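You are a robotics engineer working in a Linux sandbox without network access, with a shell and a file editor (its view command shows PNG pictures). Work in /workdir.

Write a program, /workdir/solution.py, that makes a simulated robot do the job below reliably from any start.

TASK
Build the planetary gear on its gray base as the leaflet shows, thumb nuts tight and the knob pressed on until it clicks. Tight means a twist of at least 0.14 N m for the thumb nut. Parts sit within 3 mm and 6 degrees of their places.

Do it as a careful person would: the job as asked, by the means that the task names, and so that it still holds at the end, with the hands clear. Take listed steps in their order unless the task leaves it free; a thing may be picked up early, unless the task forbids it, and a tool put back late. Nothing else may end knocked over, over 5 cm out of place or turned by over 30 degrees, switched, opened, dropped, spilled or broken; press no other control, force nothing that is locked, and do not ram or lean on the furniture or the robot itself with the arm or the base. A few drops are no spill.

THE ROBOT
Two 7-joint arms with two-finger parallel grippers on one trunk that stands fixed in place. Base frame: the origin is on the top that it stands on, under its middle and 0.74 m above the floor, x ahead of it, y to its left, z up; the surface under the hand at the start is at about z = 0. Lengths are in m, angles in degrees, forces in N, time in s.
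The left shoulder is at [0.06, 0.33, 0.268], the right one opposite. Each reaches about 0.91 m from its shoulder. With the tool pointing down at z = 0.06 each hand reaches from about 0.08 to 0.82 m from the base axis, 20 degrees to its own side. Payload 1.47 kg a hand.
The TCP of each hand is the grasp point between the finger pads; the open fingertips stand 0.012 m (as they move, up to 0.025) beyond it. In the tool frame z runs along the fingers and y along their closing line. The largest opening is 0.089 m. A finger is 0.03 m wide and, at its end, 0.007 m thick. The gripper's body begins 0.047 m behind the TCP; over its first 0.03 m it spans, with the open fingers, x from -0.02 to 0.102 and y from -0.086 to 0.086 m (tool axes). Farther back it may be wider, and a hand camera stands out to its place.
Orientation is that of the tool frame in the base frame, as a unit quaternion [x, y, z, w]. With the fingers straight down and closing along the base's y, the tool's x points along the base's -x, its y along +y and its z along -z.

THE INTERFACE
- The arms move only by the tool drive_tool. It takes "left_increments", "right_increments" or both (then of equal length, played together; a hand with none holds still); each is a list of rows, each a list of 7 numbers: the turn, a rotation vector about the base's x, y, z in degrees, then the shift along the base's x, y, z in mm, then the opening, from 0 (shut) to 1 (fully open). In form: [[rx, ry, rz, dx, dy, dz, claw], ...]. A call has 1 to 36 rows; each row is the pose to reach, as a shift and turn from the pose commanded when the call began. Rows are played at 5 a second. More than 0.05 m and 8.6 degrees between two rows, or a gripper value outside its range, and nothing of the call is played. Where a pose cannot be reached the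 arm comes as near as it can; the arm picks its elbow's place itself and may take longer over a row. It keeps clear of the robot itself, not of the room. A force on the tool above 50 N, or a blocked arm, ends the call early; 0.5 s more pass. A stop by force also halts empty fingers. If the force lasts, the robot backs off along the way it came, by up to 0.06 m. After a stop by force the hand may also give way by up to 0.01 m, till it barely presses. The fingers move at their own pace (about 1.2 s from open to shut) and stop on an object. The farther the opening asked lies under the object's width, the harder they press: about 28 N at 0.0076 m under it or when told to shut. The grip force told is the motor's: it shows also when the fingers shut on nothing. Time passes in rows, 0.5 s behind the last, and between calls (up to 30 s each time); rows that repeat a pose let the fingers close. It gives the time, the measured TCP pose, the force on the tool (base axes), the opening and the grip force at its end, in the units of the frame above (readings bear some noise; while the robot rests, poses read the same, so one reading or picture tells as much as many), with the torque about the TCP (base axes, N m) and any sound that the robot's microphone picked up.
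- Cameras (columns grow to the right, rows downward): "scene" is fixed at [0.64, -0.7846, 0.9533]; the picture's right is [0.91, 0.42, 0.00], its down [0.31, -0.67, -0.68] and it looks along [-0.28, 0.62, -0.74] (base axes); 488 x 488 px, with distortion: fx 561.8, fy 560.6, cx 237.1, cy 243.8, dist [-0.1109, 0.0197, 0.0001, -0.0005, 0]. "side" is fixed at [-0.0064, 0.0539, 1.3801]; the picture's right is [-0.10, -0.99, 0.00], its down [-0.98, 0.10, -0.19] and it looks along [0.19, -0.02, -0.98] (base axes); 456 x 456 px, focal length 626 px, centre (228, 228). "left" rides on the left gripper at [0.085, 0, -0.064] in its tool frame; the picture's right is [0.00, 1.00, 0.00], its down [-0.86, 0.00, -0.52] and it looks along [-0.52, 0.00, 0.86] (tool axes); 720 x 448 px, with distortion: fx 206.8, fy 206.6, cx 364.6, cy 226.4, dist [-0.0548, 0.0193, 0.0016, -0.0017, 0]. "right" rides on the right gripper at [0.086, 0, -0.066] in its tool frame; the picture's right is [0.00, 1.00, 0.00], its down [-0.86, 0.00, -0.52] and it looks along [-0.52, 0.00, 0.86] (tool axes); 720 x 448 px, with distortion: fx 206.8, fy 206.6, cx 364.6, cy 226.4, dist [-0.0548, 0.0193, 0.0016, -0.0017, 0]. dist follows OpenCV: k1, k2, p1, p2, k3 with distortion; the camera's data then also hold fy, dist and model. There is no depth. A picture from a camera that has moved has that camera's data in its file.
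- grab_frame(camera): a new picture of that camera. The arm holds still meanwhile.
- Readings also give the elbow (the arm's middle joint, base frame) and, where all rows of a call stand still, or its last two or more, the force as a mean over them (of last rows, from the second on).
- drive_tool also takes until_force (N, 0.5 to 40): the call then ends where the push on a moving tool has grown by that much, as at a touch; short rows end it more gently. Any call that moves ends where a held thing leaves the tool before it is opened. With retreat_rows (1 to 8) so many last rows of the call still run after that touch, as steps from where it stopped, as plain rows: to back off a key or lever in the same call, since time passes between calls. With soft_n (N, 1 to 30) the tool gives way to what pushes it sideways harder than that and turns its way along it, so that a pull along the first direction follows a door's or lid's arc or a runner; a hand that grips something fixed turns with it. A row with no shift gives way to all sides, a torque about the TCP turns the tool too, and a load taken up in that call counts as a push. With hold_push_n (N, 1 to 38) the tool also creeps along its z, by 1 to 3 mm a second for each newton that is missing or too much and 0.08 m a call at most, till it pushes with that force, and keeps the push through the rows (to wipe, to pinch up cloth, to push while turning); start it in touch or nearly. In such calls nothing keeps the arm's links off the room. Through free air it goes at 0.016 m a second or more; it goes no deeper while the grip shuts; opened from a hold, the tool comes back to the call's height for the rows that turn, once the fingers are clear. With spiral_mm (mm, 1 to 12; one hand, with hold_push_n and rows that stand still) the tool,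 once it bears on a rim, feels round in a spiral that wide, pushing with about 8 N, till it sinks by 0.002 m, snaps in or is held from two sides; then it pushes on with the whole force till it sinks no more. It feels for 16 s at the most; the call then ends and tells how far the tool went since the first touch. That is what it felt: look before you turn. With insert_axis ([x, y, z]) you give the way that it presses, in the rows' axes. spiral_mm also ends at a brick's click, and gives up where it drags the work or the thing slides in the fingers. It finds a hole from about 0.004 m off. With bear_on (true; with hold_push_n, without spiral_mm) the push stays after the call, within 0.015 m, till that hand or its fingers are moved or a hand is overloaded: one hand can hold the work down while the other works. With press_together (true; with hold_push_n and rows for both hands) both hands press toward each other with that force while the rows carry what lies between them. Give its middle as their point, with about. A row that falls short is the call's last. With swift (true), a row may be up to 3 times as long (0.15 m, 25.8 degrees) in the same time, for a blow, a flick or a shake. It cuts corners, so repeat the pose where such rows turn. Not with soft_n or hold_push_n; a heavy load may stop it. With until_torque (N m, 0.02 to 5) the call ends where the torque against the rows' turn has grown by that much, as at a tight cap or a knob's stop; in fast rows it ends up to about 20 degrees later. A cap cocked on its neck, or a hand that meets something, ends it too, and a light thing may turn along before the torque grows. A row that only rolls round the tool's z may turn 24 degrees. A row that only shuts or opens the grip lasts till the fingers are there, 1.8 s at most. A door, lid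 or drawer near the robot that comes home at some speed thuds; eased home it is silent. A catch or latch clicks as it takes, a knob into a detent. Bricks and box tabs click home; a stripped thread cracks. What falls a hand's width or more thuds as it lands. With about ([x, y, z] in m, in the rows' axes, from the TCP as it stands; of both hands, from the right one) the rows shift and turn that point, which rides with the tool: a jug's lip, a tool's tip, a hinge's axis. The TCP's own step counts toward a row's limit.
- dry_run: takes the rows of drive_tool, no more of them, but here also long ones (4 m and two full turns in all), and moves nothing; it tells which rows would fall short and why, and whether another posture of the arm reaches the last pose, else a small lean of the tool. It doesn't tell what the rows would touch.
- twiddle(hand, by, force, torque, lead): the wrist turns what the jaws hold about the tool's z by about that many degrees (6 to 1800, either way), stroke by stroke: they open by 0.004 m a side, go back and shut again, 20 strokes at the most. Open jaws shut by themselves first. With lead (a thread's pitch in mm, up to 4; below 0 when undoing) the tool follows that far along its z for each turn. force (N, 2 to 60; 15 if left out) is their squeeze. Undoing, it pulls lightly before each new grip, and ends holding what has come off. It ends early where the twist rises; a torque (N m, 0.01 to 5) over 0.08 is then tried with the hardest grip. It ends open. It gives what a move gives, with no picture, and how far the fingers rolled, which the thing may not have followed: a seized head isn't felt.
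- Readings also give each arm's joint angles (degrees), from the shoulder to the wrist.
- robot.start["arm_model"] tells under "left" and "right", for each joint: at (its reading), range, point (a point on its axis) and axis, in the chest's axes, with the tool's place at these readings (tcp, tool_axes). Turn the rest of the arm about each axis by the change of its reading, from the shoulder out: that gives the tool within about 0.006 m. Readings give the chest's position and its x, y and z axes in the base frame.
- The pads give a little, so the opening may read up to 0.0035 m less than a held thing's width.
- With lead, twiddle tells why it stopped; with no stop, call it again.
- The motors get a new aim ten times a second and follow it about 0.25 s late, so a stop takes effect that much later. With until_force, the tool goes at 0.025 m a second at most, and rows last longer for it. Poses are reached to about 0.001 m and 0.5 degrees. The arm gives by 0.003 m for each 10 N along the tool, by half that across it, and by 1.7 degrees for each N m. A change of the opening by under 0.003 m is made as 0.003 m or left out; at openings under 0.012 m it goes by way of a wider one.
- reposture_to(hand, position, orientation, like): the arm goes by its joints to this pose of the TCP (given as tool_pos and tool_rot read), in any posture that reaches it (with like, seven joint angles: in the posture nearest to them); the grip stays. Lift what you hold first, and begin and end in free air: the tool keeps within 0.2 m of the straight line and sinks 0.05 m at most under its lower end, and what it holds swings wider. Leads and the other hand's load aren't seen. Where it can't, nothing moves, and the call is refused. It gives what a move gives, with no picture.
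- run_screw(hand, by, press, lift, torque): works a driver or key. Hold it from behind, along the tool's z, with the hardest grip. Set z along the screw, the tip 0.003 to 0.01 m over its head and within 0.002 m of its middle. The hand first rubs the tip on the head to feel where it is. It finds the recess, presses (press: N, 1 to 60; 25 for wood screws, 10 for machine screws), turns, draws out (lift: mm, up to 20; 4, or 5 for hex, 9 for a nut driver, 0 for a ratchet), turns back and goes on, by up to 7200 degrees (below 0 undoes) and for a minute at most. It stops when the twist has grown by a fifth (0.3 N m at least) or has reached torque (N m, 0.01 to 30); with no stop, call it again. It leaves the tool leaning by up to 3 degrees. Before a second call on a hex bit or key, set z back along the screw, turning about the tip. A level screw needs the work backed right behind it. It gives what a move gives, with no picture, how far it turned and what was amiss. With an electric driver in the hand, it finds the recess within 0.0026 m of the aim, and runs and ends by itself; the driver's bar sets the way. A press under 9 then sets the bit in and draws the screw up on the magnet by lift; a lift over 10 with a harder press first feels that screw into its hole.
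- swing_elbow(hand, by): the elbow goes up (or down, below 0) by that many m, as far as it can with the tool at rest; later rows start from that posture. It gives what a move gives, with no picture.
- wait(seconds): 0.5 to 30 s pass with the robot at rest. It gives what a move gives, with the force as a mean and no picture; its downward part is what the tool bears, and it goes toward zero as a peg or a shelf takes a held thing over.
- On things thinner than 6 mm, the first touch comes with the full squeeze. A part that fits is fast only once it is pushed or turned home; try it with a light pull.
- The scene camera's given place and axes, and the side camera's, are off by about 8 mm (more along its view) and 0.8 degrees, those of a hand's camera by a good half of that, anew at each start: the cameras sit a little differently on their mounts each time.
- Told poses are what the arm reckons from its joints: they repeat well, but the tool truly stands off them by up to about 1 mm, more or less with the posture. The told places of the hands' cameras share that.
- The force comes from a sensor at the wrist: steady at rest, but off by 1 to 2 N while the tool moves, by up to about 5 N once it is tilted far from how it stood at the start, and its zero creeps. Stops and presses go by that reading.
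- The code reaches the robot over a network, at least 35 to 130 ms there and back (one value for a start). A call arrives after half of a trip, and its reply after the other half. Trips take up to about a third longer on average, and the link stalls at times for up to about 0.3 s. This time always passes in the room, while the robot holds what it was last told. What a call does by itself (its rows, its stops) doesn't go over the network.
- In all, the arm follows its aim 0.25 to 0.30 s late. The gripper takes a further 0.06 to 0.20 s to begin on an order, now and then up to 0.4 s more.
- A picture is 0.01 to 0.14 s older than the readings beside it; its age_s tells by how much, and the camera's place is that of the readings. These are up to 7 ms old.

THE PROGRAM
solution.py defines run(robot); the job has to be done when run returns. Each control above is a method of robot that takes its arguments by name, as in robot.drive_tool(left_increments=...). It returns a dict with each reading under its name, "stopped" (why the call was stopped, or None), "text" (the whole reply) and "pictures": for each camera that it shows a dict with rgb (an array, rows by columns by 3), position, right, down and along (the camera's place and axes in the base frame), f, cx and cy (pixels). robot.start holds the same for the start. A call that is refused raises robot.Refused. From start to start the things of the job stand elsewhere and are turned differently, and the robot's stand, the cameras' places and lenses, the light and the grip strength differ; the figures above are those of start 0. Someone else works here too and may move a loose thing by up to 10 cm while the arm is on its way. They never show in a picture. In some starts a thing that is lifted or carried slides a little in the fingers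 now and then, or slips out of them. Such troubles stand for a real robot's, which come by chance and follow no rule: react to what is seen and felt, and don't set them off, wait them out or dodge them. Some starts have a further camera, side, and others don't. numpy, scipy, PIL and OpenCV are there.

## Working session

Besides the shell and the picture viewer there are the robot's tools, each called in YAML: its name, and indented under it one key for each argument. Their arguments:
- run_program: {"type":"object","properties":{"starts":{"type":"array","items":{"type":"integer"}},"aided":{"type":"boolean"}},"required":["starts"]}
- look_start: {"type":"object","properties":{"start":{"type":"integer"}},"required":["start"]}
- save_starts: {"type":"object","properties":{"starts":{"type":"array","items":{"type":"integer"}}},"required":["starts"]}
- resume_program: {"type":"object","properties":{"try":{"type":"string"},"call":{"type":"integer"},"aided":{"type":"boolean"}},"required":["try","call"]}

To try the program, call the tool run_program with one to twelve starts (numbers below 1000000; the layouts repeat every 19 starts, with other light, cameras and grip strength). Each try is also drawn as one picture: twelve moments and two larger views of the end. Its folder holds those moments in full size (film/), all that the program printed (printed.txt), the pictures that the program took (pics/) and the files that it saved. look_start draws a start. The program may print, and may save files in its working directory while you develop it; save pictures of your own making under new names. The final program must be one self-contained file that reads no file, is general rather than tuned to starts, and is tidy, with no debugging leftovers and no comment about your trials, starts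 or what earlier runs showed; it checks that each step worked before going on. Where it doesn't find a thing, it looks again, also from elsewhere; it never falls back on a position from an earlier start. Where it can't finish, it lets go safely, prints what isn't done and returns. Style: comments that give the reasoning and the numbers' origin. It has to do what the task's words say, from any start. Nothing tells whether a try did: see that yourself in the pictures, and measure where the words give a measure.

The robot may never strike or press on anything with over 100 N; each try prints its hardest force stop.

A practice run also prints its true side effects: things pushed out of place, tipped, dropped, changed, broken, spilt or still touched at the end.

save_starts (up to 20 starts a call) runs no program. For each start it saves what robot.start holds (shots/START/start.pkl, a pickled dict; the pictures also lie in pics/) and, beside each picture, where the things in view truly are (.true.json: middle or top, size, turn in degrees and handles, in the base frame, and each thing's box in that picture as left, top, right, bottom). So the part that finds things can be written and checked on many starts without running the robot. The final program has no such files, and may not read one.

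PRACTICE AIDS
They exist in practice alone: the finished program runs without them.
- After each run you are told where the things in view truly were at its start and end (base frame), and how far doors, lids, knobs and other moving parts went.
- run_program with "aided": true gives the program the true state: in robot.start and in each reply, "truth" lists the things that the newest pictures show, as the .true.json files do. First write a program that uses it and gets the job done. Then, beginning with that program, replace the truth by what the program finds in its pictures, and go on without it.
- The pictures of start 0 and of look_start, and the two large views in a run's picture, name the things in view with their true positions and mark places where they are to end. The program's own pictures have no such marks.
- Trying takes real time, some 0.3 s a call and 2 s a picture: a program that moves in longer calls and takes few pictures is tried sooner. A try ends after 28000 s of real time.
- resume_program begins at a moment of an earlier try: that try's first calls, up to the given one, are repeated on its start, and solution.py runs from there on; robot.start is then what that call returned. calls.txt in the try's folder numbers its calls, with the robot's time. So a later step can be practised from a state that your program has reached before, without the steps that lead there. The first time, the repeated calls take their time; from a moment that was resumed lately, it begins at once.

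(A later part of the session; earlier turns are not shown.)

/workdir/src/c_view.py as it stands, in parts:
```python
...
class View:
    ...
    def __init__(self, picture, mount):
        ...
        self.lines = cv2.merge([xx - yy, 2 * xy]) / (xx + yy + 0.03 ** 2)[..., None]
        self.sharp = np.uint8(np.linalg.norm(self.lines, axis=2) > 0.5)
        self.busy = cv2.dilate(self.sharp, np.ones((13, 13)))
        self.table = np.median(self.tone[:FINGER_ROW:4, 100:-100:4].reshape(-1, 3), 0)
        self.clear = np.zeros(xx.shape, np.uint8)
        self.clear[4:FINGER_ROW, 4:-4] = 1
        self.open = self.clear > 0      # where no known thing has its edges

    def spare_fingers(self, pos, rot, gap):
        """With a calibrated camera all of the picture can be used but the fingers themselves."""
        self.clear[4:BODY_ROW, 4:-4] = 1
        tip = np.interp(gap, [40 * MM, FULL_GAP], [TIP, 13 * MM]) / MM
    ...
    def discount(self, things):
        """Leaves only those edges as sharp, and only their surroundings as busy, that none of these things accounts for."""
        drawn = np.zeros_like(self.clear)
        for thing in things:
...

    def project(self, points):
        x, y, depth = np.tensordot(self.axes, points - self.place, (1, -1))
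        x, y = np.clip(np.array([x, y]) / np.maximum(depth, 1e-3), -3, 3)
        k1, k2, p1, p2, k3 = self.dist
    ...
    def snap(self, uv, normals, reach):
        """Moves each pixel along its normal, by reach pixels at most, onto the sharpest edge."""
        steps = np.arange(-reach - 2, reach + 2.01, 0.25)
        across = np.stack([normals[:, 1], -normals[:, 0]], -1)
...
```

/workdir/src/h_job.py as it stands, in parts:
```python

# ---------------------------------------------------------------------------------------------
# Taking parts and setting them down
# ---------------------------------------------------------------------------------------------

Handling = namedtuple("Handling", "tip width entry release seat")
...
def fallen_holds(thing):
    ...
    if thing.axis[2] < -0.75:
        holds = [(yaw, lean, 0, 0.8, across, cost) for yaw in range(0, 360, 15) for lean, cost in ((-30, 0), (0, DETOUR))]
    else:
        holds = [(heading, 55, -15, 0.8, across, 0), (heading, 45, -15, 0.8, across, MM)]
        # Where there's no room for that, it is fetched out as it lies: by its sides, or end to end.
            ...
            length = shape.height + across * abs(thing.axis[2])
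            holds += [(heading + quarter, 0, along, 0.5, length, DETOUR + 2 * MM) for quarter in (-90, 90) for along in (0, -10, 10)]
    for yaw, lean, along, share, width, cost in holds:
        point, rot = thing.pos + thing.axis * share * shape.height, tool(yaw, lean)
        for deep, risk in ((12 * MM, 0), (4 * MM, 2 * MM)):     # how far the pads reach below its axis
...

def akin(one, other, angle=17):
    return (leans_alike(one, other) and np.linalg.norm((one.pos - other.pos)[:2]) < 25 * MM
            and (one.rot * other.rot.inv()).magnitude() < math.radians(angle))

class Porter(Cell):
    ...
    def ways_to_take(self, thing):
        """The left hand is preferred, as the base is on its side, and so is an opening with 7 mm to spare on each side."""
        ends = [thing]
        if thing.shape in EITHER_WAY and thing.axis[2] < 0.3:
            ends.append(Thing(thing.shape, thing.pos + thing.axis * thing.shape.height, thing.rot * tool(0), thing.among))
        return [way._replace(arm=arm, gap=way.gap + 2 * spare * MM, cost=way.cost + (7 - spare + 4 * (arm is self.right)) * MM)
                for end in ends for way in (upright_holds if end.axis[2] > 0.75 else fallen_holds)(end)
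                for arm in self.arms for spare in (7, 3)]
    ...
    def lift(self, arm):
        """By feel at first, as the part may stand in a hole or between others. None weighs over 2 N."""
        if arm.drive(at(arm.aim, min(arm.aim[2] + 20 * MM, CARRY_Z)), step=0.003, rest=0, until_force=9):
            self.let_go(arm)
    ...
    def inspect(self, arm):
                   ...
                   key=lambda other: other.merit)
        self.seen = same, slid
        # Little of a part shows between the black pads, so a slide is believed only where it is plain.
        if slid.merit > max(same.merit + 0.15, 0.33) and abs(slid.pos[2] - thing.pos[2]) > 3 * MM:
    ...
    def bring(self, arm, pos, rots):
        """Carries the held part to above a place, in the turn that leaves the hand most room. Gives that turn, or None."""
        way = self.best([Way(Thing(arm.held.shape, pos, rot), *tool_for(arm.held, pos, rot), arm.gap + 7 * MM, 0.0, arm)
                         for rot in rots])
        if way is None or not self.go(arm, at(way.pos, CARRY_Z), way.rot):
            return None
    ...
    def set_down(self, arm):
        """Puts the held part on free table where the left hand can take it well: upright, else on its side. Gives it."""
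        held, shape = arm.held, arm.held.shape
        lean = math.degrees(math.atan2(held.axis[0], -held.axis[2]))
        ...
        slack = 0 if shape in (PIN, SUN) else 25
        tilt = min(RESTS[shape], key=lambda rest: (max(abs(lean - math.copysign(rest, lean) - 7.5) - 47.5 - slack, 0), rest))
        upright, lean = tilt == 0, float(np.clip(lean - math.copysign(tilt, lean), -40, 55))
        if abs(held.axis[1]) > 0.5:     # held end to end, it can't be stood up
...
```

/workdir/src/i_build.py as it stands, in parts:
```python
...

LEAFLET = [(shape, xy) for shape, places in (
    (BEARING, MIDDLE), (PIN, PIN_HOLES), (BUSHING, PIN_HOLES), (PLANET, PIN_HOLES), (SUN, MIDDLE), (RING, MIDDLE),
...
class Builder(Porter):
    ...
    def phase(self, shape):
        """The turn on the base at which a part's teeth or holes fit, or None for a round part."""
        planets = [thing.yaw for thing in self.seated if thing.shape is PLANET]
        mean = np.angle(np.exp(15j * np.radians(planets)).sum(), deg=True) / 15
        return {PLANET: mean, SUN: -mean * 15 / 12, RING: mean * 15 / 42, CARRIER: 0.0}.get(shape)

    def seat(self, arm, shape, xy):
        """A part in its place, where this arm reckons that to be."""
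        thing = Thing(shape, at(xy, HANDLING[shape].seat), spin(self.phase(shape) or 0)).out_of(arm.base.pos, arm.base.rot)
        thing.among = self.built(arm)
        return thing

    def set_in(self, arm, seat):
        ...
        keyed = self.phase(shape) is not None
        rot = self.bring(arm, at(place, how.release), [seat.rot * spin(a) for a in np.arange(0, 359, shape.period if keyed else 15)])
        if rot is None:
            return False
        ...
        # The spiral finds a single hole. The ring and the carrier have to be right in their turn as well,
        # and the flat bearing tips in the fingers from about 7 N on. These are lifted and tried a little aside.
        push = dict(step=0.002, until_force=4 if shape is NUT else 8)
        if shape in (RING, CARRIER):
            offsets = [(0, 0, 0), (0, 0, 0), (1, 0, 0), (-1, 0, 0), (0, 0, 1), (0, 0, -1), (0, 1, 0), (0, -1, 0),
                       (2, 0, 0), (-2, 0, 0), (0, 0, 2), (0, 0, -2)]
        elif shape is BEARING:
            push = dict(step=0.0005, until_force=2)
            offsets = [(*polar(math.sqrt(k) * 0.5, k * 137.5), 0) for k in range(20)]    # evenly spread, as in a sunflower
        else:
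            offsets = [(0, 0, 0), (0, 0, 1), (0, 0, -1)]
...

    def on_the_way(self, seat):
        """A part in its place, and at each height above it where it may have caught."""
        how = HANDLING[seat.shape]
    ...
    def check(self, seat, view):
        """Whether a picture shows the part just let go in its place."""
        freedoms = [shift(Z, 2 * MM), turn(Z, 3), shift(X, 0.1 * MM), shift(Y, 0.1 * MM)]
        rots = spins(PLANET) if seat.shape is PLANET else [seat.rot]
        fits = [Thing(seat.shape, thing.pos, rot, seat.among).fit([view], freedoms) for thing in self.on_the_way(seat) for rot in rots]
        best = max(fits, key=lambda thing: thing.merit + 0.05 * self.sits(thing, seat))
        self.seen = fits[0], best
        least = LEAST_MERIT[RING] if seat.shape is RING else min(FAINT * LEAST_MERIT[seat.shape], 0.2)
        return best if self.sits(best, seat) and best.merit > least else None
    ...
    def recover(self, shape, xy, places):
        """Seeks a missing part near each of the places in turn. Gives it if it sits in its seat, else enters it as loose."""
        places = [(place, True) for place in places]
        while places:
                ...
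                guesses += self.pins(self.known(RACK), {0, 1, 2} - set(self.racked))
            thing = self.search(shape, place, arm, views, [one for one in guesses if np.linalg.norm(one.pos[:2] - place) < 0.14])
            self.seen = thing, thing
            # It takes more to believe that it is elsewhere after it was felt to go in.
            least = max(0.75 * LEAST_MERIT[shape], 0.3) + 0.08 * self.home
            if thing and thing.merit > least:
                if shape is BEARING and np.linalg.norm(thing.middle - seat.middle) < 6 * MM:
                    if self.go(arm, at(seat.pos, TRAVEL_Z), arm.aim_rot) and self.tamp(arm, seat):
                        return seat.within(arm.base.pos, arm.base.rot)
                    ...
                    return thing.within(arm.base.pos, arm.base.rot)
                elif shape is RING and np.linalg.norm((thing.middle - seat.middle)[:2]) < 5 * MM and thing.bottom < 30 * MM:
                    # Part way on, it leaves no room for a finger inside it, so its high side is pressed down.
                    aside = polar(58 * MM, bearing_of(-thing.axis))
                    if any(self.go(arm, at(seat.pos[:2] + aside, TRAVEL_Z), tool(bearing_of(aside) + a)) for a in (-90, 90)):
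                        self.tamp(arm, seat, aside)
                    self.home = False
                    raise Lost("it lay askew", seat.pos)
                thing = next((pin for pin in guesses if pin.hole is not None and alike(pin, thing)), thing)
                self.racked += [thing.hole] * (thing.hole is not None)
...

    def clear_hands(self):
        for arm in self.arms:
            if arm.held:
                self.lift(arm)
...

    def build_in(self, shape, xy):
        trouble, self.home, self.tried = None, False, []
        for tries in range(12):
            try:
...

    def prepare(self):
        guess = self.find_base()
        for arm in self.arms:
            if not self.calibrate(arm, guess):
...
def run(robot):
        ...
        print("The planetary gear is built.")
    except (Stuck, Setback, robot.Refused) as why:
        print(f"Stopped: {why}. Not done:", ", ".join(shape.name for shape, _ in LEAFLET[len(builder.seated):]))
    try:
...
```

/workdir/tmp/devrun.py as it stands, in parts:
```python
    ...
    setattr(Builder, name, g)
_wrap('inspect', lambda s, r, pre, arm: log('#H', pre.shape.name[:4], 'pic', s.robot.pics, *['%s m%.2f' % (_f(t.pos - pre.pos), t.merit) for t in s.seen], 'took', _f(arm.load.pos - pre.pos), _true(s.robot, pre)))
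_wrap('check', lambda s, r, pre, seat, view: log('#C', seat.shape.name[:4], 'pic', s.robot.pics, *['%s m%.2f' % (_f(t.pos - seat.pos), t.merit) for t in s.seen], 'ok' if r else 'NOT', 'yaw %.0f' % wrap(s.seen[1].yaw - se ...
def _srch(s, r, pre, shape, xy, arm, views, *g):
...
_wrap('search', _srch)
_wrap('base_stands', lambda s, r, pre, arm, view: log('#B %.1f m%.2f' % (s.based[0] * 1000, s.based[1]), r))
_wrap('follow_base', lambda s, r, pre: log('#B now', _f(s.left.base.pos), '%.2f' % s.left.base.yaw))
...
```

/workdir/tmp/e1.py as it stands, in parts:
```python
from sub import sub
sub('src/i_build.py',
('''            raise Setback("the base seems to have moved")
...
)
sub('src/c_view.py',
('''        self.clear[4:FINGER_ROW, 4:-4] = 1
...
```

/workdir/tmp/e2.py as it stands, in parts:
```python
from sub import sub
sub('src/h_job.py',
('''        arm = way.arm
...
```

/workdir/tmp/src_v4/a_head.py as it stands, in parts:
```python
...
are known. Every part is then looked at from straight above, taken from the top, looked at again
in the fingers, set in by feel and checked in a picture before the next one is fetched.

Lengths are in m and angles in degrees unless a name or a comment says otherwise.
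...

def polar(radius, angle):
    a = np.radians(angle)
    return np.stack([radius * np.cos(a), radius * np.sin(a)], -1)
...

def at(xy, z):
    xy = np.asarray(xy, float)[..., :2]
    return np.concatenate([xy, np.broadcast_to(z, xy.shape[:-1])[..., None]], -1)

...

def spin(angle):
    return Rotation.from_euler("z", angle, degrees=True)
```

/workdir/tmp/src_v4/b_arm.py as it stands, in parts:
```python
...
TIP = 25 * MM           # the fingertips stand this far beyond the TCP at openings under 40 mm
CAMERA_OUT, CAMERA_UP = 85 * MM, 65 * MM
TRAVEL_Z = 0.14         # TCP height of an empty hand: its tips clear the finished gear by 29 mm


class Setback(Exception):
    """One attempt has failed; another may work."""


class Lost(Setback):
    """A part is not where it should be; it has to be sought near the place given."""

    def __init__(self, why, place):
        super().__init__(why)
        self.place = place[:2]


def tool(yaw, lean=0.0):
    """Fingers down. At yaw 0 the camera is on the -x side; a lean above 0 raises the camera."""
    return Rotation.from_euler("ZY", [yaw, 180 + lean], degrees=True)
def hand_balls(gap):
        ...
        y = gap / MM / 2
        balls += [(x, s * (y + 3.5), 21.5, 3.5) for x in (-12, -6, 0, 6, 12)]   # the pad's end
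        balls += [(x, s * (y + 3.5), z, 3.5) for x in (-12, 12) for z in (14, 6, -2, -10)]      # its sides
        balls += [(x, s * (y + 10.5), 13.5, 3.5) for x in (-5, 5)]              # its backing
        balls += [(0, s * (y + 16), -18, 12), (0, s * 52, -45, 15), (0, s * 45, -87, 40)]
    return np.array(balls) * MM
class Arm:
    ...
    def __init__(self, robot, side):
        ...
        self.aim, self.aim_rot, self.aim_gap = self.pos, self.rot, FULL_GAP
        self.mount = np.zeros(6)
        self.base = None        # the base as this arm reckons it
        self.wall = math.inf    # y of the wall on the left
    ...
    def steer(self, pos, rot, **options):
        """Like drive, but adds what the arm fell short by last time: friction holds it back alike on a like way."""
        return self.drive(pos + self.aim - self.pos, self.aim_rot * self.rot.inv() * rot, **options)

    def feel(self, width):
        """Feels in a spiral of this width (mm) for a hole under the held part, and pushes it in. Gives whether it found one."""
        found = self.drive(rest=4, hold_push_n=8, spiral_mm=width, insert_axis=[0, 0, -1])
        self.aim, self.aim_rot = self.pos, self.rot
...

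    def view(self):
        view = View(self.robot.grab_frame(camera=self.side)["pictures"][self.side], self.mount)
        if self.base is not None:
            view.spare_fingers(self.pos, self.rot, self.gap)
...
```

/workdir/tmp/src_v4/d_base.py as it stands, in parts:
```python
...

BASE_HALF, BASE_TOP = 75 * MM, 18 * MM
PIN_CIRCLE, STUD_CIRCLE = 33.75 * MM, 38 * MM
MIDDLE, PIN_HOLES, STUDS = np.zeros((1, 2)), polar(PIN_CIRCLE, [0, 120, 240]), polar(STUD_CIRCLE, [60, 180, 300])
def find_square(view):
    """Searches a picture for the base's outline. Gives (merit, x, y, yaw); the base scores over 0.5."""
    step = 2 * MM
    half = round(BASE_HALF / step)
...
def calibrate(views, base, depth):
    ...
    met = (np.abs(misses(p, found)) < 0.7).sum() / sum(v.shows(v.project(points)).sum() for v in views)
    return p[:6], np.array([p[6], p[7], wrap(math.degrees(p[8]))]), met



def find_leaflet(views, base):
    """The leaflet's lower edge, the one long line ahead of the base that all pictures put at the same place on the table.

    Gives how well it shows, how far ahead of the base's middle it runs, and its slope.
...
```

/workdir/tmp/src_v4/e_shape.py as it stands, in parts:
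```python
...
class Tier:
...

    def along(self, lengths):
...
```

```bash
cd /workdir && cp -r src tmp/src_v5 && cat > tmp/e3.py <<'EOF'
from sub import sub
sub('src/a_head.py',
('''in the fingers, set in by feel and checked in a picture before the next one is fetched.
''','''in the fingers, set in by feel and checked in a picture before the next one is fetched. A part that
has been moved, or has slipped out of the fingers, is sought from four sides, stood up and taken anew.
'''),
('''def polar(radius, angle):
''','''class Setback(Exception):
    """One attempt has failed; another may work."""


class Lost(Setback):
    """A part is not where it should be; it has to be sought near the place given."""

    def __init__(self, why, place):
        super().__init__(why)
        self.place = place[:2]


def polar(radius, angle):
'''),
('''def at(xy, z):
''','''def at(xy, z):
    """Points with these x and y, at the height z."""
'''),
('''def spin(angle):
''','''def spin(angle):
    """A turn about the upright."""
'''))
sub('src/b_arm.py',
('''CAMERA_OUT, CAMERA_UP = 85 * MM, 65 * MM
''','''CAMERA_OUT = 85 * MM    # from the tool's axis
'''),
('''class Setback(Exception):
    """One attempt has failed; another may work."""


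class Lost(Setback):
    """A part is not where it should be; it has to be sought near the place given."""

    def __init__(self, why, place):
        super().__init__(why)
        self.place = place[:2]


''',''),
('''        balls += [(x, s * (y + 3.5), 21.5, 3.5) for x in (-12, -6, 0, 6, 12)]   # the pad's end
        balls += [(x, s * (y + 3.5), z, 3.5) for x in (-12, 12) for z in (14, 6, -2, -10)]      # its sides
        balls += [(x, s * (y + 10.5), 13.5, 3.5) for x in (-5, 5)]              # its backing
''','''        balls += [(x, s * (y + 3.5), 21.5, 3.5) for x in (-12, -6, 0, 6, 12)]                   # the pad's end
        balls += [(x, s * (y + 3.5), z, 3.5) for x in (-12, 12) for z in (14, 6, -2, -10)]      # its sides
        balls += [(x, s * (y + 10.5), 13.5, 3.5) for x in (-5, 5)]                              # its backing
'''),
('''        self.mount = np.zeros(6)
''','''        self.mount = np.zeros(6)    # the correction of its camera's told place
'''),
('''        """Like drive, but adds what the arm fell short by last time: friction holds it back alike on a like way."""
''','''        """Like drive, but adds what the arm fell short of its last aim: friction holds it back alike on a like way."""
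'''),
('''        """Feels in a spiral of this width (mm) for a hole under the held part, and pushes it in. Gives whether it found one."""
''','''        """Feels in a spiral of this width (mm) for a hole, and pushes the part in. Gives whether it found one."""
'''),
('''    def view(self):
''','''    def view(self):
        """A new picture of this hand's camera."""
'''))
sub('src/c_view.py',
('''
# ---------------------------------------------------------------------------------------------
# Pictures''','''

# ---------------------------------------------------------------------------------------------
# Pictures'''),
('''        """Leaves only those edges as sharp, and only their surroundings as busy, that none of these things accounts for."""
''','''        """From now on only edges that none of these things accounts for count as sharp, and only theirs as busy."""
'''),
('''        self.sharp = np.uint8(np.linalg.norm(self.lines, axis=2) > 0.5)
        self.busy = cv2.dilate(self.sharp, np.ones((13, 13)))
        self.table = np.median(self.tone[:FINGER_ROW:4, 100:-100:4].reshape(-1, 3), 0)
        self.clear = np.zeros(xx.shape, np.uint8)
        self.clear[4:FINGER_ROW, 4:-4] = 1
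        self.open = self.clear > 0      # where no known thing has its edges
''','''        self.table = np.median(self.tone[:FINGER_ROW:4, 100:-100:4].reshape(-1, 3), 0)
        # Masks: on an edge, near an edge, not hidden by the hand, and away from the edges of known things.
        self.sharp = np.uint8(np.linalg.norm(self.lines, axis=2) > 0.5)
        self.busy = cv2.dilate(self.sharp, np.ones((13, 13)))
        self.clear = np.zeros(xx.shape, np.uint8)
        self.clear[4:FINGER_ROW, 4:-4] = 1
        self.open = self.clear > 0
'''),
('''    def project(self, points):
''','''    def project(self, points):
        """The pixels at which points show."""
'''),
('''        """Moves each pixel along its normal, by reach pixels at most, onto the sharpest edge."""
''','''        """Moves each pixel along its normal, by reach at most, onto the sharpest edge. Also gives which met one."""
'''))
sub('src/d_base.py',
('''BASE_HALF, BASE_TOP = 75 * MM, 18 * MM
PIN_CIRCLE''','''# The base's sizes as measured in pictures. The pins' circle is also half the sum of the sun's and a
# planet's pitch diameters: (12 + 15) teeth of module 2.5 mm.
BASE_HALF, BASE_TOP = 75 * MM, 18 * MM
PIN_CIRCLE'''),
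('''    """Searches a picture for the base's outline. Gives (merit, x, y, yaw); the base scores over 0.5."""
''','''    """Searches a picture for the base's outline. Gives (merit, x, y, yaw); a whole, plain square scores 1."""
'''),
('''math.degrees(p[8]))]), met



def find_leaflet(views, base):
    """The leaflet's lower edge, the one long line ahead of the base that all pictures put at the same place on the table.
''','''math.degrees(p[8]))]), met


def find_leaflet(views, base):
    """The leaflet's lower edge: the one long line ahead of the base that all pictures put at one place on the table.
'''))
sub('src/e_shape.py',
('''        elif not hollow and away > 2 * self.radius and sideways > (1.4 if self.lobes >= 12 else math.inf if self.lobes else 0.15):
            lines = bearing_of(eye) + np.array([-1, 1]) * math.degrees(math.acos(self.radius / away))   # where the sight grazes it
''','''        elif not hollow and away > 2 * self.radius and sideways > self.flanks_show:     # where the sight grazes it
            lines = bearing_of(eye) + np.array([-1, 1]) * math.degrees(math.acos(self.radius / away))
'''),
('''        self.toothed = lobes >= 12 and np.ptp(self.radii) > 3 * MM
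''','''        self.toothed = lobes >= 12 and np.ptp(self.radii) > 3 * MM
        # From this slant of the sight on, its sides show as two straight lines; those of a plate never do.
        self.flanks_show = 1.4 if lobes >= 12 else math.inf if lobes else 0.15
'''),
('''    def along(self, lengths):
''','''    def along(self, lengths):
        """The points so far along its outline."""
'''),
('''    def holds(self, radius, angle, z, margin):
''','''    def holds(self, radius, angle, z, margin):
        """Which points lie within it, when it is grown by a margin."""
'''),
('''        where = np.hypot(points[..., 0], points[..., 1]), np.degrees(np.arctan2(points[..., 1], points[..., 0])), points[..., 2]
''','''        """Which points lie within the part."""
        x, y, z = np.moveaxis(points, -1, 0)
        where = np.hypot(x, y), np.degrees(np.arctan2(y, x)), z
'''),
('''        self.posts = np.array([(0, 0, z, t.radius) for t in tiers
''','''        # Discs (x, y, z, radius) that enclose it, for keeping the hand clear of it.
        self.posts = np.array([(0, 0, z, t.radius) for t in tiers
'''),
('''def ring_of(radius, first, z, size):
''','''def ring_of(radius, first, z, size):
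    """Three holes on a circle, as marks for Shape."""
'''),
('''# The bounds of the colours are those seen under many lights, with a margin.
''','''# The bounds of the colours are wide, since the light and each camera's colour cast differ.
'''),
('''    def hides(self, points, eye):
''','''    def hides(self, points, eye):
        """Which points it hides from an eye."""
'''),
('''                total += (met * np.exp(-((edge - uv) ** 2).sum(1)) * np.maximum(view.agreement(edge, normals), 0)).sum()
''','''                nearness = np.exp(-((edge - uv) ** 2).sum(1))
                total += (met * nearness * np.maximum(view.agreement(edge, normals), 0)).sum()
'''),
('''                scores.append(lines[:12].mean() - max(lines[12:17].mean(), lines[17:].mean()) - 0.8 * np.median(step[:12]))
''','''                beyond = max(lines[12:17].mean(), lines[17:].mean())
                scores.append(lines[:12].mean() - beyond - 0.8 * np.median(step[:12]))
'''),
('''def shift(direction, size):
''','''def shift(direction, size):
    """A freedom for Thing.fit: a shift of about this size."""
'''),
('''def turn(axis, angle):
''','''def turn(axis, angle):
    """A freedom for Thing.fit: a turn by about this angle."""
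'''),
('''                scores = view.agreement(*view.normals(middles[places, None] - rot.apply(half) + points, tangents)).mean(1)
''','''                origins = middles[places, None] - rot.apply(half)
                scores = view.agreement(*view.normals(origins + points, tangents)).mean(1)
'''),
('''    count = max(1, round(math.sin(math.radians(tilt)) * math.pi * max(shape.height, 2 * min(shape.radius, 20 * MM)) / (3 * MM)))
''','''    size = max(shape.height, 2 * min(shape.radius, 20 * MM))
    count = max(1, round(math.sin(math.radians(tilt)) * math.pi * size / (3 * MM)))
'''),
('''    return [Rotation.from_euler("ZY", [360 * k / count, tilt], degrees=True) * rot for k in range(count) for rot in turns]
''','''    return [Rotation.from_euler("ZY", [360 * k / count, tilt], degrees=True) * rot
            for k in range(count) for rot in turns]
'''),
('''        misses.append((np.minimum(outside + 0.5 * inside, 30) - 3) * view.clear)    # a hidden point counts as 3 pixels off
''','''        misses.append((np.minimum(outside + 0.5 * inside, 30) - 3) * view.clear)    # hidden counts as 3 pixels off
'''),
('''KINDS = [BEARING, BUSHING, PLANET, SUN, RING, SPACER, CARRIER, NUT, KNOB, RACK]
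''','''
KINDS = [BEARING, BUSHING, PLANET, SUN, RING, SPACER, CARRIER, NUT, KNOB, RACK]     # pins are found by their rack
EITHER_WAY = (BEARING, PIN, SPACER)     # both ends of these are alike
# The tilts of its axis at which a part can rest on the table, from its sizes.
RESTS = {BEARING: (0, 90), PIN: (0, 90), BUSHING: (0, 104, 180), PLANET: (0, 90, 143, 180), SUN: (0, 38, 107),
         RING: (0,), SPACER: (0, 90), CARRIER: (0,), NUT: (0, 86, 180), KNOB: (0, 90, 180)}
# Below these scores an outline is taken for chance. Teeth and bare steel show less clearly than the rest.
LEAST_MERIT = {BEARING: 0.37, PIN: 0.2, BUSHING: 0.38, PLANET: 0.32, SUN: 0.32, RING: 0.33, SPACER: 0.5,
               CARRIER: 0.38, NUT: 0.46, KNOB: 0.48, RACK: 0.55}
FAINT = 0.6     # this share of the least score will do for a part that is expected at a place
'''),
('''def shift(direction, size):
''','''def overlap(one, other):
    """Whether two things claim the same spot of the table."""
    a, b = one.posts(), other.posts()
    return (np.linalg.norm(a[:, None, :2] - b[:, :2], axis=2) < 0.7 * (a[:, None, 2] + b[:, 2])).any()


def alike(one, other):
    return np.linalg.norm(one.middle - other.middle) < 4 * MM and one.axis @ other.axis > 0.97


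# ---------------------------------------------------------------------------------------------
# Finding parts in pictures
# ---------------------------------------------------------------------------------------------

def shift(direction, size):
'''))
s=open('src/g_cell.py').read()
i=s.index('\n\n# Below these scores'); j=s.index('def settled(')
open('src/e_shape.py','a').write('\n\n'+s[j:])
open('src/g_cell.py','w').write('\n'+s[:i] if not s.startswith('\n\n') else s[:i])
sub('src/g_cell.py',
('''        self.foot = 0.24, 0.0   # how far ahead of it the leaflet stands, and the slope of that line
''','''        self.foot = LEAFLET_AHEAD, 0.0      # till it is measured: where the leaflet stands, and that line's slope
'''),
('''class Cell:
''','''LEAFLET_AHEAD = 0.24    # the hands keep clear of leaflets so far ahead of the base's middle


class Cell:
'''),
('''self.foot[0] + self.foot[1] * left, 0.24) - ahead''','''self.foot[0] + self.foot[1] * left, LEAFLET_AHEAD) - ahead'''),
('''        posts = [(0, 0, 9, 0), *[(*arm.shoulder[:2], 0.07, 0.4) for arm in self.arms], (0, 0, 0.04, 2), (0.02, 0, 0.055, 0.11)]
        if loose:
            posts += [post for thing in self.things + self.built(self.left) if thing is not but for post in thing.posts()]
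''','''        posts = [(0, 0, 9, 0), *[(*arm.shoulder[:2], 0.07, 0.4) for arm in self.arms],
                 (0, 0, 0.04, 2), (0.02, 0, 0.055, 0.11)]
        if loose:
            others = [thing for thing in self.things + self.built(self.left) if thing is not but]
            posts += [post for thing in others for post in thing.posts()]
'''),
('''        """How near the hand comes to anything when it is lowered to this pose."""
''','''        """How near the hand comes to anything but one part, or to fixed things alone, when lowered to this pose."""
'''),
('''    def swing(self, arm, pos, rot):
''','''    def swing(self, arm, pos, rot):
        """Moves one arm; where the direct way isn't free, it is drawn in first. Gives whether it got there."""
'''),
('''        self.based = off, seen.merit
''',''),
('''            now = Thing(BASE, (x, y, 0), spin(was.yaw + wrap(yaw - was.yaw, 90))).fit(views, ON_A_LEVEL, (8, 5, 3, 1.5, 1.2))
''','''            now = Thing(BASE, (x, y, 0), spin(was.yaw + wrap(yaw - was.yaw, 90))).fit(views, ON_A_LEVEL, reaches)
'''),
('''        was = arm.base
        now = was.moved().fit(views, ON_A_LEVEL, (8, 5, 3, 1.5, 1.2))
''','''        was, reaches = arm.base, (8, 5, 3, 1.5, 1.2)
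        now = was.moved().fit(views, ON_A_LEVEL, reaches)
'''),
('''        found = [thing for thing in found + anew if thing.merit > LEAST_MERIT[thing.shape] and thing.edges(view)[3] > 0.45]
        for thing in found:     # a slanting or partial sight is less sure
            thing.rank = thing.merit - LEAST_MERIT[thing.shape] - 0.2 * slant(thing) - 0.3 * (1 - thing.edges(view)[3])
''','''        found = [thing for thing in found + anew if thing.merit > LEAST_MERIT[thing.shape] and shown(thing) > 0.45]
        for thing in found:     # a slanting or partial sight is less sure
            thing.rank = thing.merit - LEAST_MERIT[thing.shape] - 0.2 * slant(thing) - 0.3 * (1 - shown(thing))
'''),
('''slant(thing) < 0.7 and thing.edges(view)[3] > 0.9''','''slant(thing) < 0.7 and shown(thing) > 0.9'''),
('''            return np.linalg.norm((thing.pos - view.place)[:2]) / view.place[2]

''','''            return np.linalg.norm((thing.pos - view.place)[:2]) / view.place[2]

        def shown(thing):
            return thing.edges(view)[3]

'''),
('''    def pins(rack, holes):
''','''    def pins(rack, holes):
        """The pins that stand in these holes of the rack."""
'''),
('''        """Places that cover the table round the base, each with the arm that looks there."""
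''','''        """Places from which the pictures cover the table round the base; those of the right arm come first."""
'''),
('''    def survey(self, shift=0.0):
''','''    def survey(self, shift=0.0):
        """Looks over the whole table. With a shift it does so from other places."""
'''),
('''            if shape in (RING, CARRIER):
                rough = by_colour(shape, views, lambda places: near(places, 0.2) & (self.short_of_leaflets(places)[0] > 0))
                return [thing.fit(views, ANYHOW, (6, 4)) for thing in rough]
''','''            if shape in (RING, CARRIER):
                rough = by_colour(shape, views,
                                  lambda places: near(places, 0.2) & (self.short_of_leaflets(places)[0] > 0))
                return [thing.fit(views, ANYHOW, (6, 4)) for thing in rough]
'''),
('''                if len(distinct) < 16 and not any(alike(thing, other) for other in distinct) and thing.sunk(known) < 0.3:
''','''                if len(distinct) < 16 and not any(alike(thing, one) for one in distinct) and thing.sunk(known) < 0.3:
'''))
sub('src/h_job.py',
('''        holds = [(yaw, lean, 0, 0.8, across, cost) for yaw in range(0, 360, 15) for lean, cost in ((-30, 0), (0, DETOUR))]
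''','''        holds = [(yaw, lean, 0, 0.8, across, cost)
                 for yaw in range(0, 360, 15) for lean, cost in ((-30, 0), (0, DETOUR))]
'''),
('''            holds += [(heading + quarter, 0, along, 0.5, length, DETOUR + 2 * MM) for quarter in (-90, 90) for along in (0, -10, 10)]
''','''            holds += [(heading + quarter, 0, along, 0.5, length, DETOUR + 2 * MM)
                      for quarter in (-90, 90) for along in (0, -10, 10)]
'''),
('''def akin(one, other, angle=17):
''','''def akin(one, other, angle=17):
    """Whether two ways are so much alike that what hinders one hinders the other."""
'''),
('''        """The left hand is preferred, as the base is on its side, and so is an opening with 7 mm to spare on each side."""
        ends = [thing]
        if thing.shape in EITHER_WAY and thing.axis[2] < 0.3:
            ends.append(Thing(thing.shape, thing.pos + thing.axis * thing.shape.height, thing.rot * tool(0), thing.among))
        return [way._replace(arm=arm, gap=way.gap + 2 * spare * MM, cost=way.cost + (7 - spare + 4 * (arm is self.right)) * MM)
''','''        """All ways to take a part. The left hand, on the base's side, is preferred, and 7 mm to spare at each pad."""
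        ends = [thing]
        if thing.shape in EITHER_WAY and thing.axis[2] < 0.3:
            top = thing.pos + thing.axis * thing.shape.height
            ends.append(Thing(thing.shape, top, thing.rot * tool(0), thing.among))
        return [way._replace(arm=arm, gap=way.gap + 2 * spare * MM,
                             cost=way.cost + (7 - spare + 4 * (arm is self.right)) * MM)
'''),
('''        self.seen = same, slid
''',''),
('''        """Carries the held part to above a place, in the turn that leaves the hand most room. Gives that turn, or None."""
        way = self.best([Way(Thing(arm.held.shape, pos, rot), *tool_for(arm.held, pos, rot), arm.gap + 7 * MM, 0.0, arm)
                         for rot in rots])
''','''        """Carries the held part to above a place, in the turn that leaves most room. Gives that turn, or None."""
        shape, gap = arm.held.shape, arm.gap + 7 * MM
        way = self.best([Way(Thing(shape, pos, rot), *tool_for(arm.held, pos, rot), gap, 0.0, arm) for rot in rots])
'''),
('''        """Puts the held part on free table where the left hand can take it well: upright, else on its side. Gives it."""
''','''        """Puts the held part on free table, handy for the left hand: upright, else on its side. Gives it."""
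        def beyond_hand(rest):
            """By how much the lean that this rest takes lies outside the hand's range, -40 to 55 degrees."""
            return max(abs(lean - math.copysign(rest, lean) - 7.5) - 47.5 - slack, 0)

'''),
('''        tilt = min(RESTS[shape], key=lambda rest: (max(abs(lean - math.copysign(rest, lean) - 7.5) - 47.5 - slack, 0), rest))
''','''        tilt = min(RESTS[shape], key=lambda rest: (beyond_hand(rest), rest))
'''),
('''        """By feel at first, as the part may stand in a hole or between others. None weighs over 2 N."""
''','''        """Lifts the held part, by feel at first: it may stand in a hole or between others. None weighs over 3 N."""
'''))
sub('src/i_build.py',
('''        planets = [thing.yaw for thing in self.seated if thing.shape is PLANET]
''','''        planets = [thing.yaw for thing in self.seated if thing.shape is PLANET]
        # The planets have 15 teeth, the sun 12 and the ring 42.
'''),
('''        thing = Thing(shape, at(xy, HANDLING[shape].seat), spin(self.phase(shape) or 0)).out_of(arm.base.pos, arm.base.rot)
        thing.among = self.built(arm)
''','''        thing = Thing(shape, at(xy, HANDLING[shape].seat), spin(self.phase(shape) or 0))
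        thing = thing.out_of(arm.base.pos, arm.base.rot)
        thing.among = self.built(arm)
'''),
('''        rot = self.bring(arm, at(place, how.release), [seat.rot * spin(a) for a in np.arange(0, 359, shape.period if keyed else 15)])
''','''        rots = [seat.rot * spin(a) for a in np.arange(0, 359, shape.period if keyed else 15)]
        rot = self.bring(arm, at(place, how.release), rots)
'''),
('''            offsets = [(*polar(math.sqrt(k) * 0.5, k * 137.5), 0) for k in range(20)]    # evenly spread, as in a sunflower
''','''            offsets = [(*polar(math.sqrt(k) * 0.5, k * 137.5), 0) for k in range(20)]    # spread as in a sunflower
'''),
('''        # and the flat bearing tips in the fingers from about 7 N on. These are lifted and tried a little aside.
''','''        # and the flat bearing tips in the fingers from about 7 N on. These are lifted and tried a little aside.
        # An offset is given as steps along the pads, across them and in the turn; a step is about the part's play.
'''),
('''        fits = [Thing(seat.shape, thing.pos, rot, seat.among).fit([view], freedoms) for thing in self.on_the_way(seat) for rot in rots]
''','''        fits = [Thing(seat.shape, thing.pos, rot, seat.among).fit([view], freedoms)
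                for thing in self.on_the_way(seat) for rot in rots]
'''),
('''        self.seen = fits[0], best
''',''),
('''        """Whether a picture shows the part just let go in its place."""
''','''        """The part just let go, if a picture shows it in its place; else None."""
'''),
('''        """Seeks a missing part near each of the places in turn. Gives it if it sits in its seat, else enters it as loose."""
''','''        """Seeks a missing part near each place in turn. Gives it if it sits in its seat, else enters it as loose."""
'''),
('''            thing = self.search(shape, place, arm, views, [one for one in guesses if np.linalg.norm(one.pos[:2] - place) < 0.14])
            self.seen = thing, thing
''','''            nearby = [guess for guess in guesses if np.linalg.norm(guess.pos[:2] - place) < 0.14]
            thing = self.search(shape, place, arm, views, nearby)
'''),
('''                if shape is BEARING and np.linalg.norm(thing.middle - seat.middle) < 6 * MM:
''','''                off = thing.middle - seat.middle
                if shape is BEARING and np.linalg.norm(off) < 6 * MM:
'''),
('''                elif shape is RING and np.linalg.norm((thing.middle - seat.middle)[:2]) < 5 * MM and thing.bottom < 30 * MM:
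                    # Part way on, it leaves no room for a finger inside it, so its high side is pressed down.
                    aside = polar(58 * MM, bearing_of(-thing.axis))
                    if any(self.go(arm, at(seat.pos[:2] + aside, TRAVEL_Z), tool(bearing_of(aside) + a)) for a in (-90, 90)):
                        self.tamp(arm, seat, aside)
                    self.home = False
                    raise Lost("it lay askew", seat.pos)
''','''                elif shape is RING and np.linalg.norm(off[:2]) < 5 * MM and thing.bottom < 30 * MM:
                    self.level_ring(arm, seat, thing)
                    raise Lost("it lay askew", seat.pos)
'''),
('''    def on_the_way(self, seat):
''','''    def level_ring(self, arm, seat, ring):
        """Presses down the high side of a ring that is part way on; it leaves no room for a finger inside it."""
        side, self.home = bearing_of(-ring.axis), False
        aside = polar(58 * MM, side)    # the middle of its wall
        if any(self.go(arm, at(seat.pos[:2] + aside, TRAVEL_Z), tool(side + quarter)) for quarter in (-90, 90)):
            self.tamp(arm, seat, aside)

    def on_the_way(self, seat):
'''),
('''        if shape is BEARING:
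            self.home = self.tamp(arm, seat)
''','''        if shape is BEARING:    # a picture hardly shows if it lies askew in its pocket
            self.home = self.tamp(arm, seat)
'''),
('''    def clear_hands(self):
''','''    def clear_hands(self):
        """Sets down what a hand still holds, and raises both."""
'''),
('''    def build_in(self, shape, xy):
''','''    def build_in(self, shape, xy):
        """One step of the leaflet, with as many attempts as it takes, up to twelve."""
'''),
('''    def prepare(self):
''','''    def prepare(self):
        """Finds the base, calibrates both cameras on it and looks where the parts are."""
'''),
('''LEAFLET = [(shape''','''# The leaflet's steps in their order, each as a part and its place on the base.
LEAFLET = [(shape'''),
('''    except (Stuck, Setback, robot.Refused) as why:
        print(f"Stopped''','''    except Exception as why:    # whatever went wrong, the hands have to let go safely
        print(f"Stopped'''))
EOF
sh py.sh tmp/e3.py && cat src/*.py > tmp/final.py && python3 -m py_compile tmp/final.py && awk 'length>120{print FILENAME":"FNR": "length}' src/*.py; grep -n 'self.seen\|self.based' src/*.py; for f in src/*.py; do echo "== $f"; head -3 $f | cut -c1-30 | cat -A | tr '\n' ' '; tail -1 $f | cut -c1-60 | cat -A; done
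```

```text
== src/a_head.py
"""Builds the planetary gear o$ $ Only the two hand cameras are $ $
== src/b_arm.py
$ # ----------------------------$ # The arms$ $
== src/c_view.py
$ $ # ----------------------------$ $
== src/d_base.py
$ # ----------------------------$ # The base$     return (total / count)[i], ahead[i][0] - 5 * MM, slope[i$
== src/e_shape.py
$ $ # ----------------------------$     return max(fits, key=lambda fit: fit.merit)$
== src/g_cell.py
$ $ # ----------------------------$         return best$
== src/h_job.py
$ $ # ----------------------------$         raise Stuck("there is no free place to set a part do$
== src/i_build.py
$ $ # ----------------------------$         print(f"The hands could not be parked: {why}.")$
```

```bash
cd /workdir && cat > tmp/lint.py <<'EOF'
import ast,re,builtins,sys
s=open('tmp/final.py').read()
for m in re.finditer(r'\n{4,}',s): print('blank run at line',s[:m.start()].count('\n')+1)
for m in re.finditer(r'[^\n]\n\n?(def |class |# -----.*\n# [A-Z])',s):
    l=s[:m.start()].count('\n')+2
    print('few blanks at',l,s[m.end()-4:m.end()+30].split('\n')[0])
t=ast.parse(s)
defs=set(dir(builtins)); loads={}
for n in ast.walk(t):
    if isinstance(n,(ast.FunctionDef,ast.ClassDef)): defs.add(n.name)
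    elif isinstance(n,ast.arg): defs.add(n.arg)
    elif isinstance(n,ast.alias): defs.add(n.asname or n.name)
    elif isinstance(n,ast.ExceptHandler) and n.name: defs.add(n.name)
    elif isinstance(n,ast.Name):
        if isinstance(n.ctx,ast.Load): loads[n.id]=1
        else: defs.add(n.id)
    elif isinstance(n,ast.Attribute) and isinstance(n.ctx,ast.Load): loads['.'+n.attr]=1
print('undefined',[k for k in loads if k[0]!='.' and k not in defs])
print('unused',[k for k in defs-set(dir(builtins)) if k not in loads and '.'+k not in loads])
print('unused attrs',{n.attr for n in ast.walk(t) if isinstance(n,ast.Attribute) and isinstance(n.ctx,ast.Store) and '.'+n.attr not in loads})
print(len(s.split('\n')),'lines')
EOF
sh py.sh tmp/lint.py
```

```text
blank run at line 246
few blanks at 499 ass Tier:
few blanks at 830 def shift(direction, size):
undefined []
unused ['_']
unused attrs set()
1834 lines
```

```bash
cd /workdir && sed -i '1d' src/c_view.py && cat src/*.py > tmp/final.py && sh py.sh tmp/lint.py && cat > tmp/e4.py <<'EOF'
from sub import sub
sub('tmp/devrun.py',
("*['%s m%.2f' % (_f(t.pos - pre.pos), t.merit) for t in s.seen], 'took'","'took'"),
("*['%s m%.2f' % (_f(t.pos - seat.pos), t.merit) for t in s.seen], 'ok' if r else 'NOT', 'yaw %.0f' % wrap(s.seen[1].yaw - seat.yaw, seat.shape.period), ","'%s m%.2f ok' % (_f(r.pos - seat.pos), r.merit) if r else 'NOT', "),
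("log('#B %.1f m%.2f' % (s.based[0] * 1000, s.based[1]), r)","log('#B', r)"))
EOF
sh py.sh tmp/e4.py; time sh py.sh tmp/t23.py '038_start(88|89|90)'
```

```text
few blanks at 498 ass Tier:
few blanks at 829 def shift(direction, size):
undefined []
unused ['_']
unused attrs set()
1833 lines
03888 109 sun  21s m0.38 z13 t107 e2 |z13 t106            03888 114 sun   6s m0.07 z13 t107 e129 |z27 t39
03888 131 sun   5s m0.46 z28 t38 e1 |z27 t39              03888 140 ring  4s m0.56 z27 t0 e1 |z27 t0
03888 163 carr  8s m0.55 z21 t14 e4 |z21 t16              03889 118 ring  7s m0.51 z30 t19 e1 |z30 t19
03889 148 carr  1s m0.67 z8 t0 e2 |z9 t0                  03889 174 thum  2s m0.13 z59 t8 e-1 |
03889 191 thum  2s m0.17 z59 t4 e-1 |                     03889 195 thum  1s  |
03889 199 thum  1s  |                                     03889 203 thum  1s  |
03889 207 thum  1s  |                                     03889 211 thum  1s  |
03889 215 thum  1s  |                                     03889 219 thum  1s  |
03889 223 thum  1s  |                                     03889 227 thum  4s m0.55 z10 t86 e-1 |
03889 232 thum  3s m0.52 z10 t86 e-1 |                    03889 247 knob  3s m0.70 z11 t0 e-1 |
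03890 109 bush  1s  |                                     03890 134 bush  6s m0.15 z42 t7 e417 |
03890 138 bush  2s m0.73 z8 t104 e0 |z8 t104              03890 143 bush  2s m0.66 z8 t104 e1 |z8 t104
03890 148 bush  2s m0.73 z10 t0 e1 |z10 t0                03890 172 sun  13s m0.41 z13 t107 e1 |z13 t106
03890 177 sun   4s m0.42 z13 t107 e2 |z12 t106            03890 186 ring  7s m0.58 z35 t25 e2 |z35 t24
03890 209 carr  5s m0.69 z9 t0 e4 |z9 t0                  03890 219 thum  2s m0.66 z67 t1 e-1 |
03890 231 thum  2s m0.67 z67 t1 e-1 |                     03890 251 knob  2s m0.64 z11 t0 e-1 |
real	1m6.532s
user	2m9.010s
sys	0m0.515s
```

```bash
cd /workdir && sh mk.sh tmp/devrun.py
```

```text
(no output)
```

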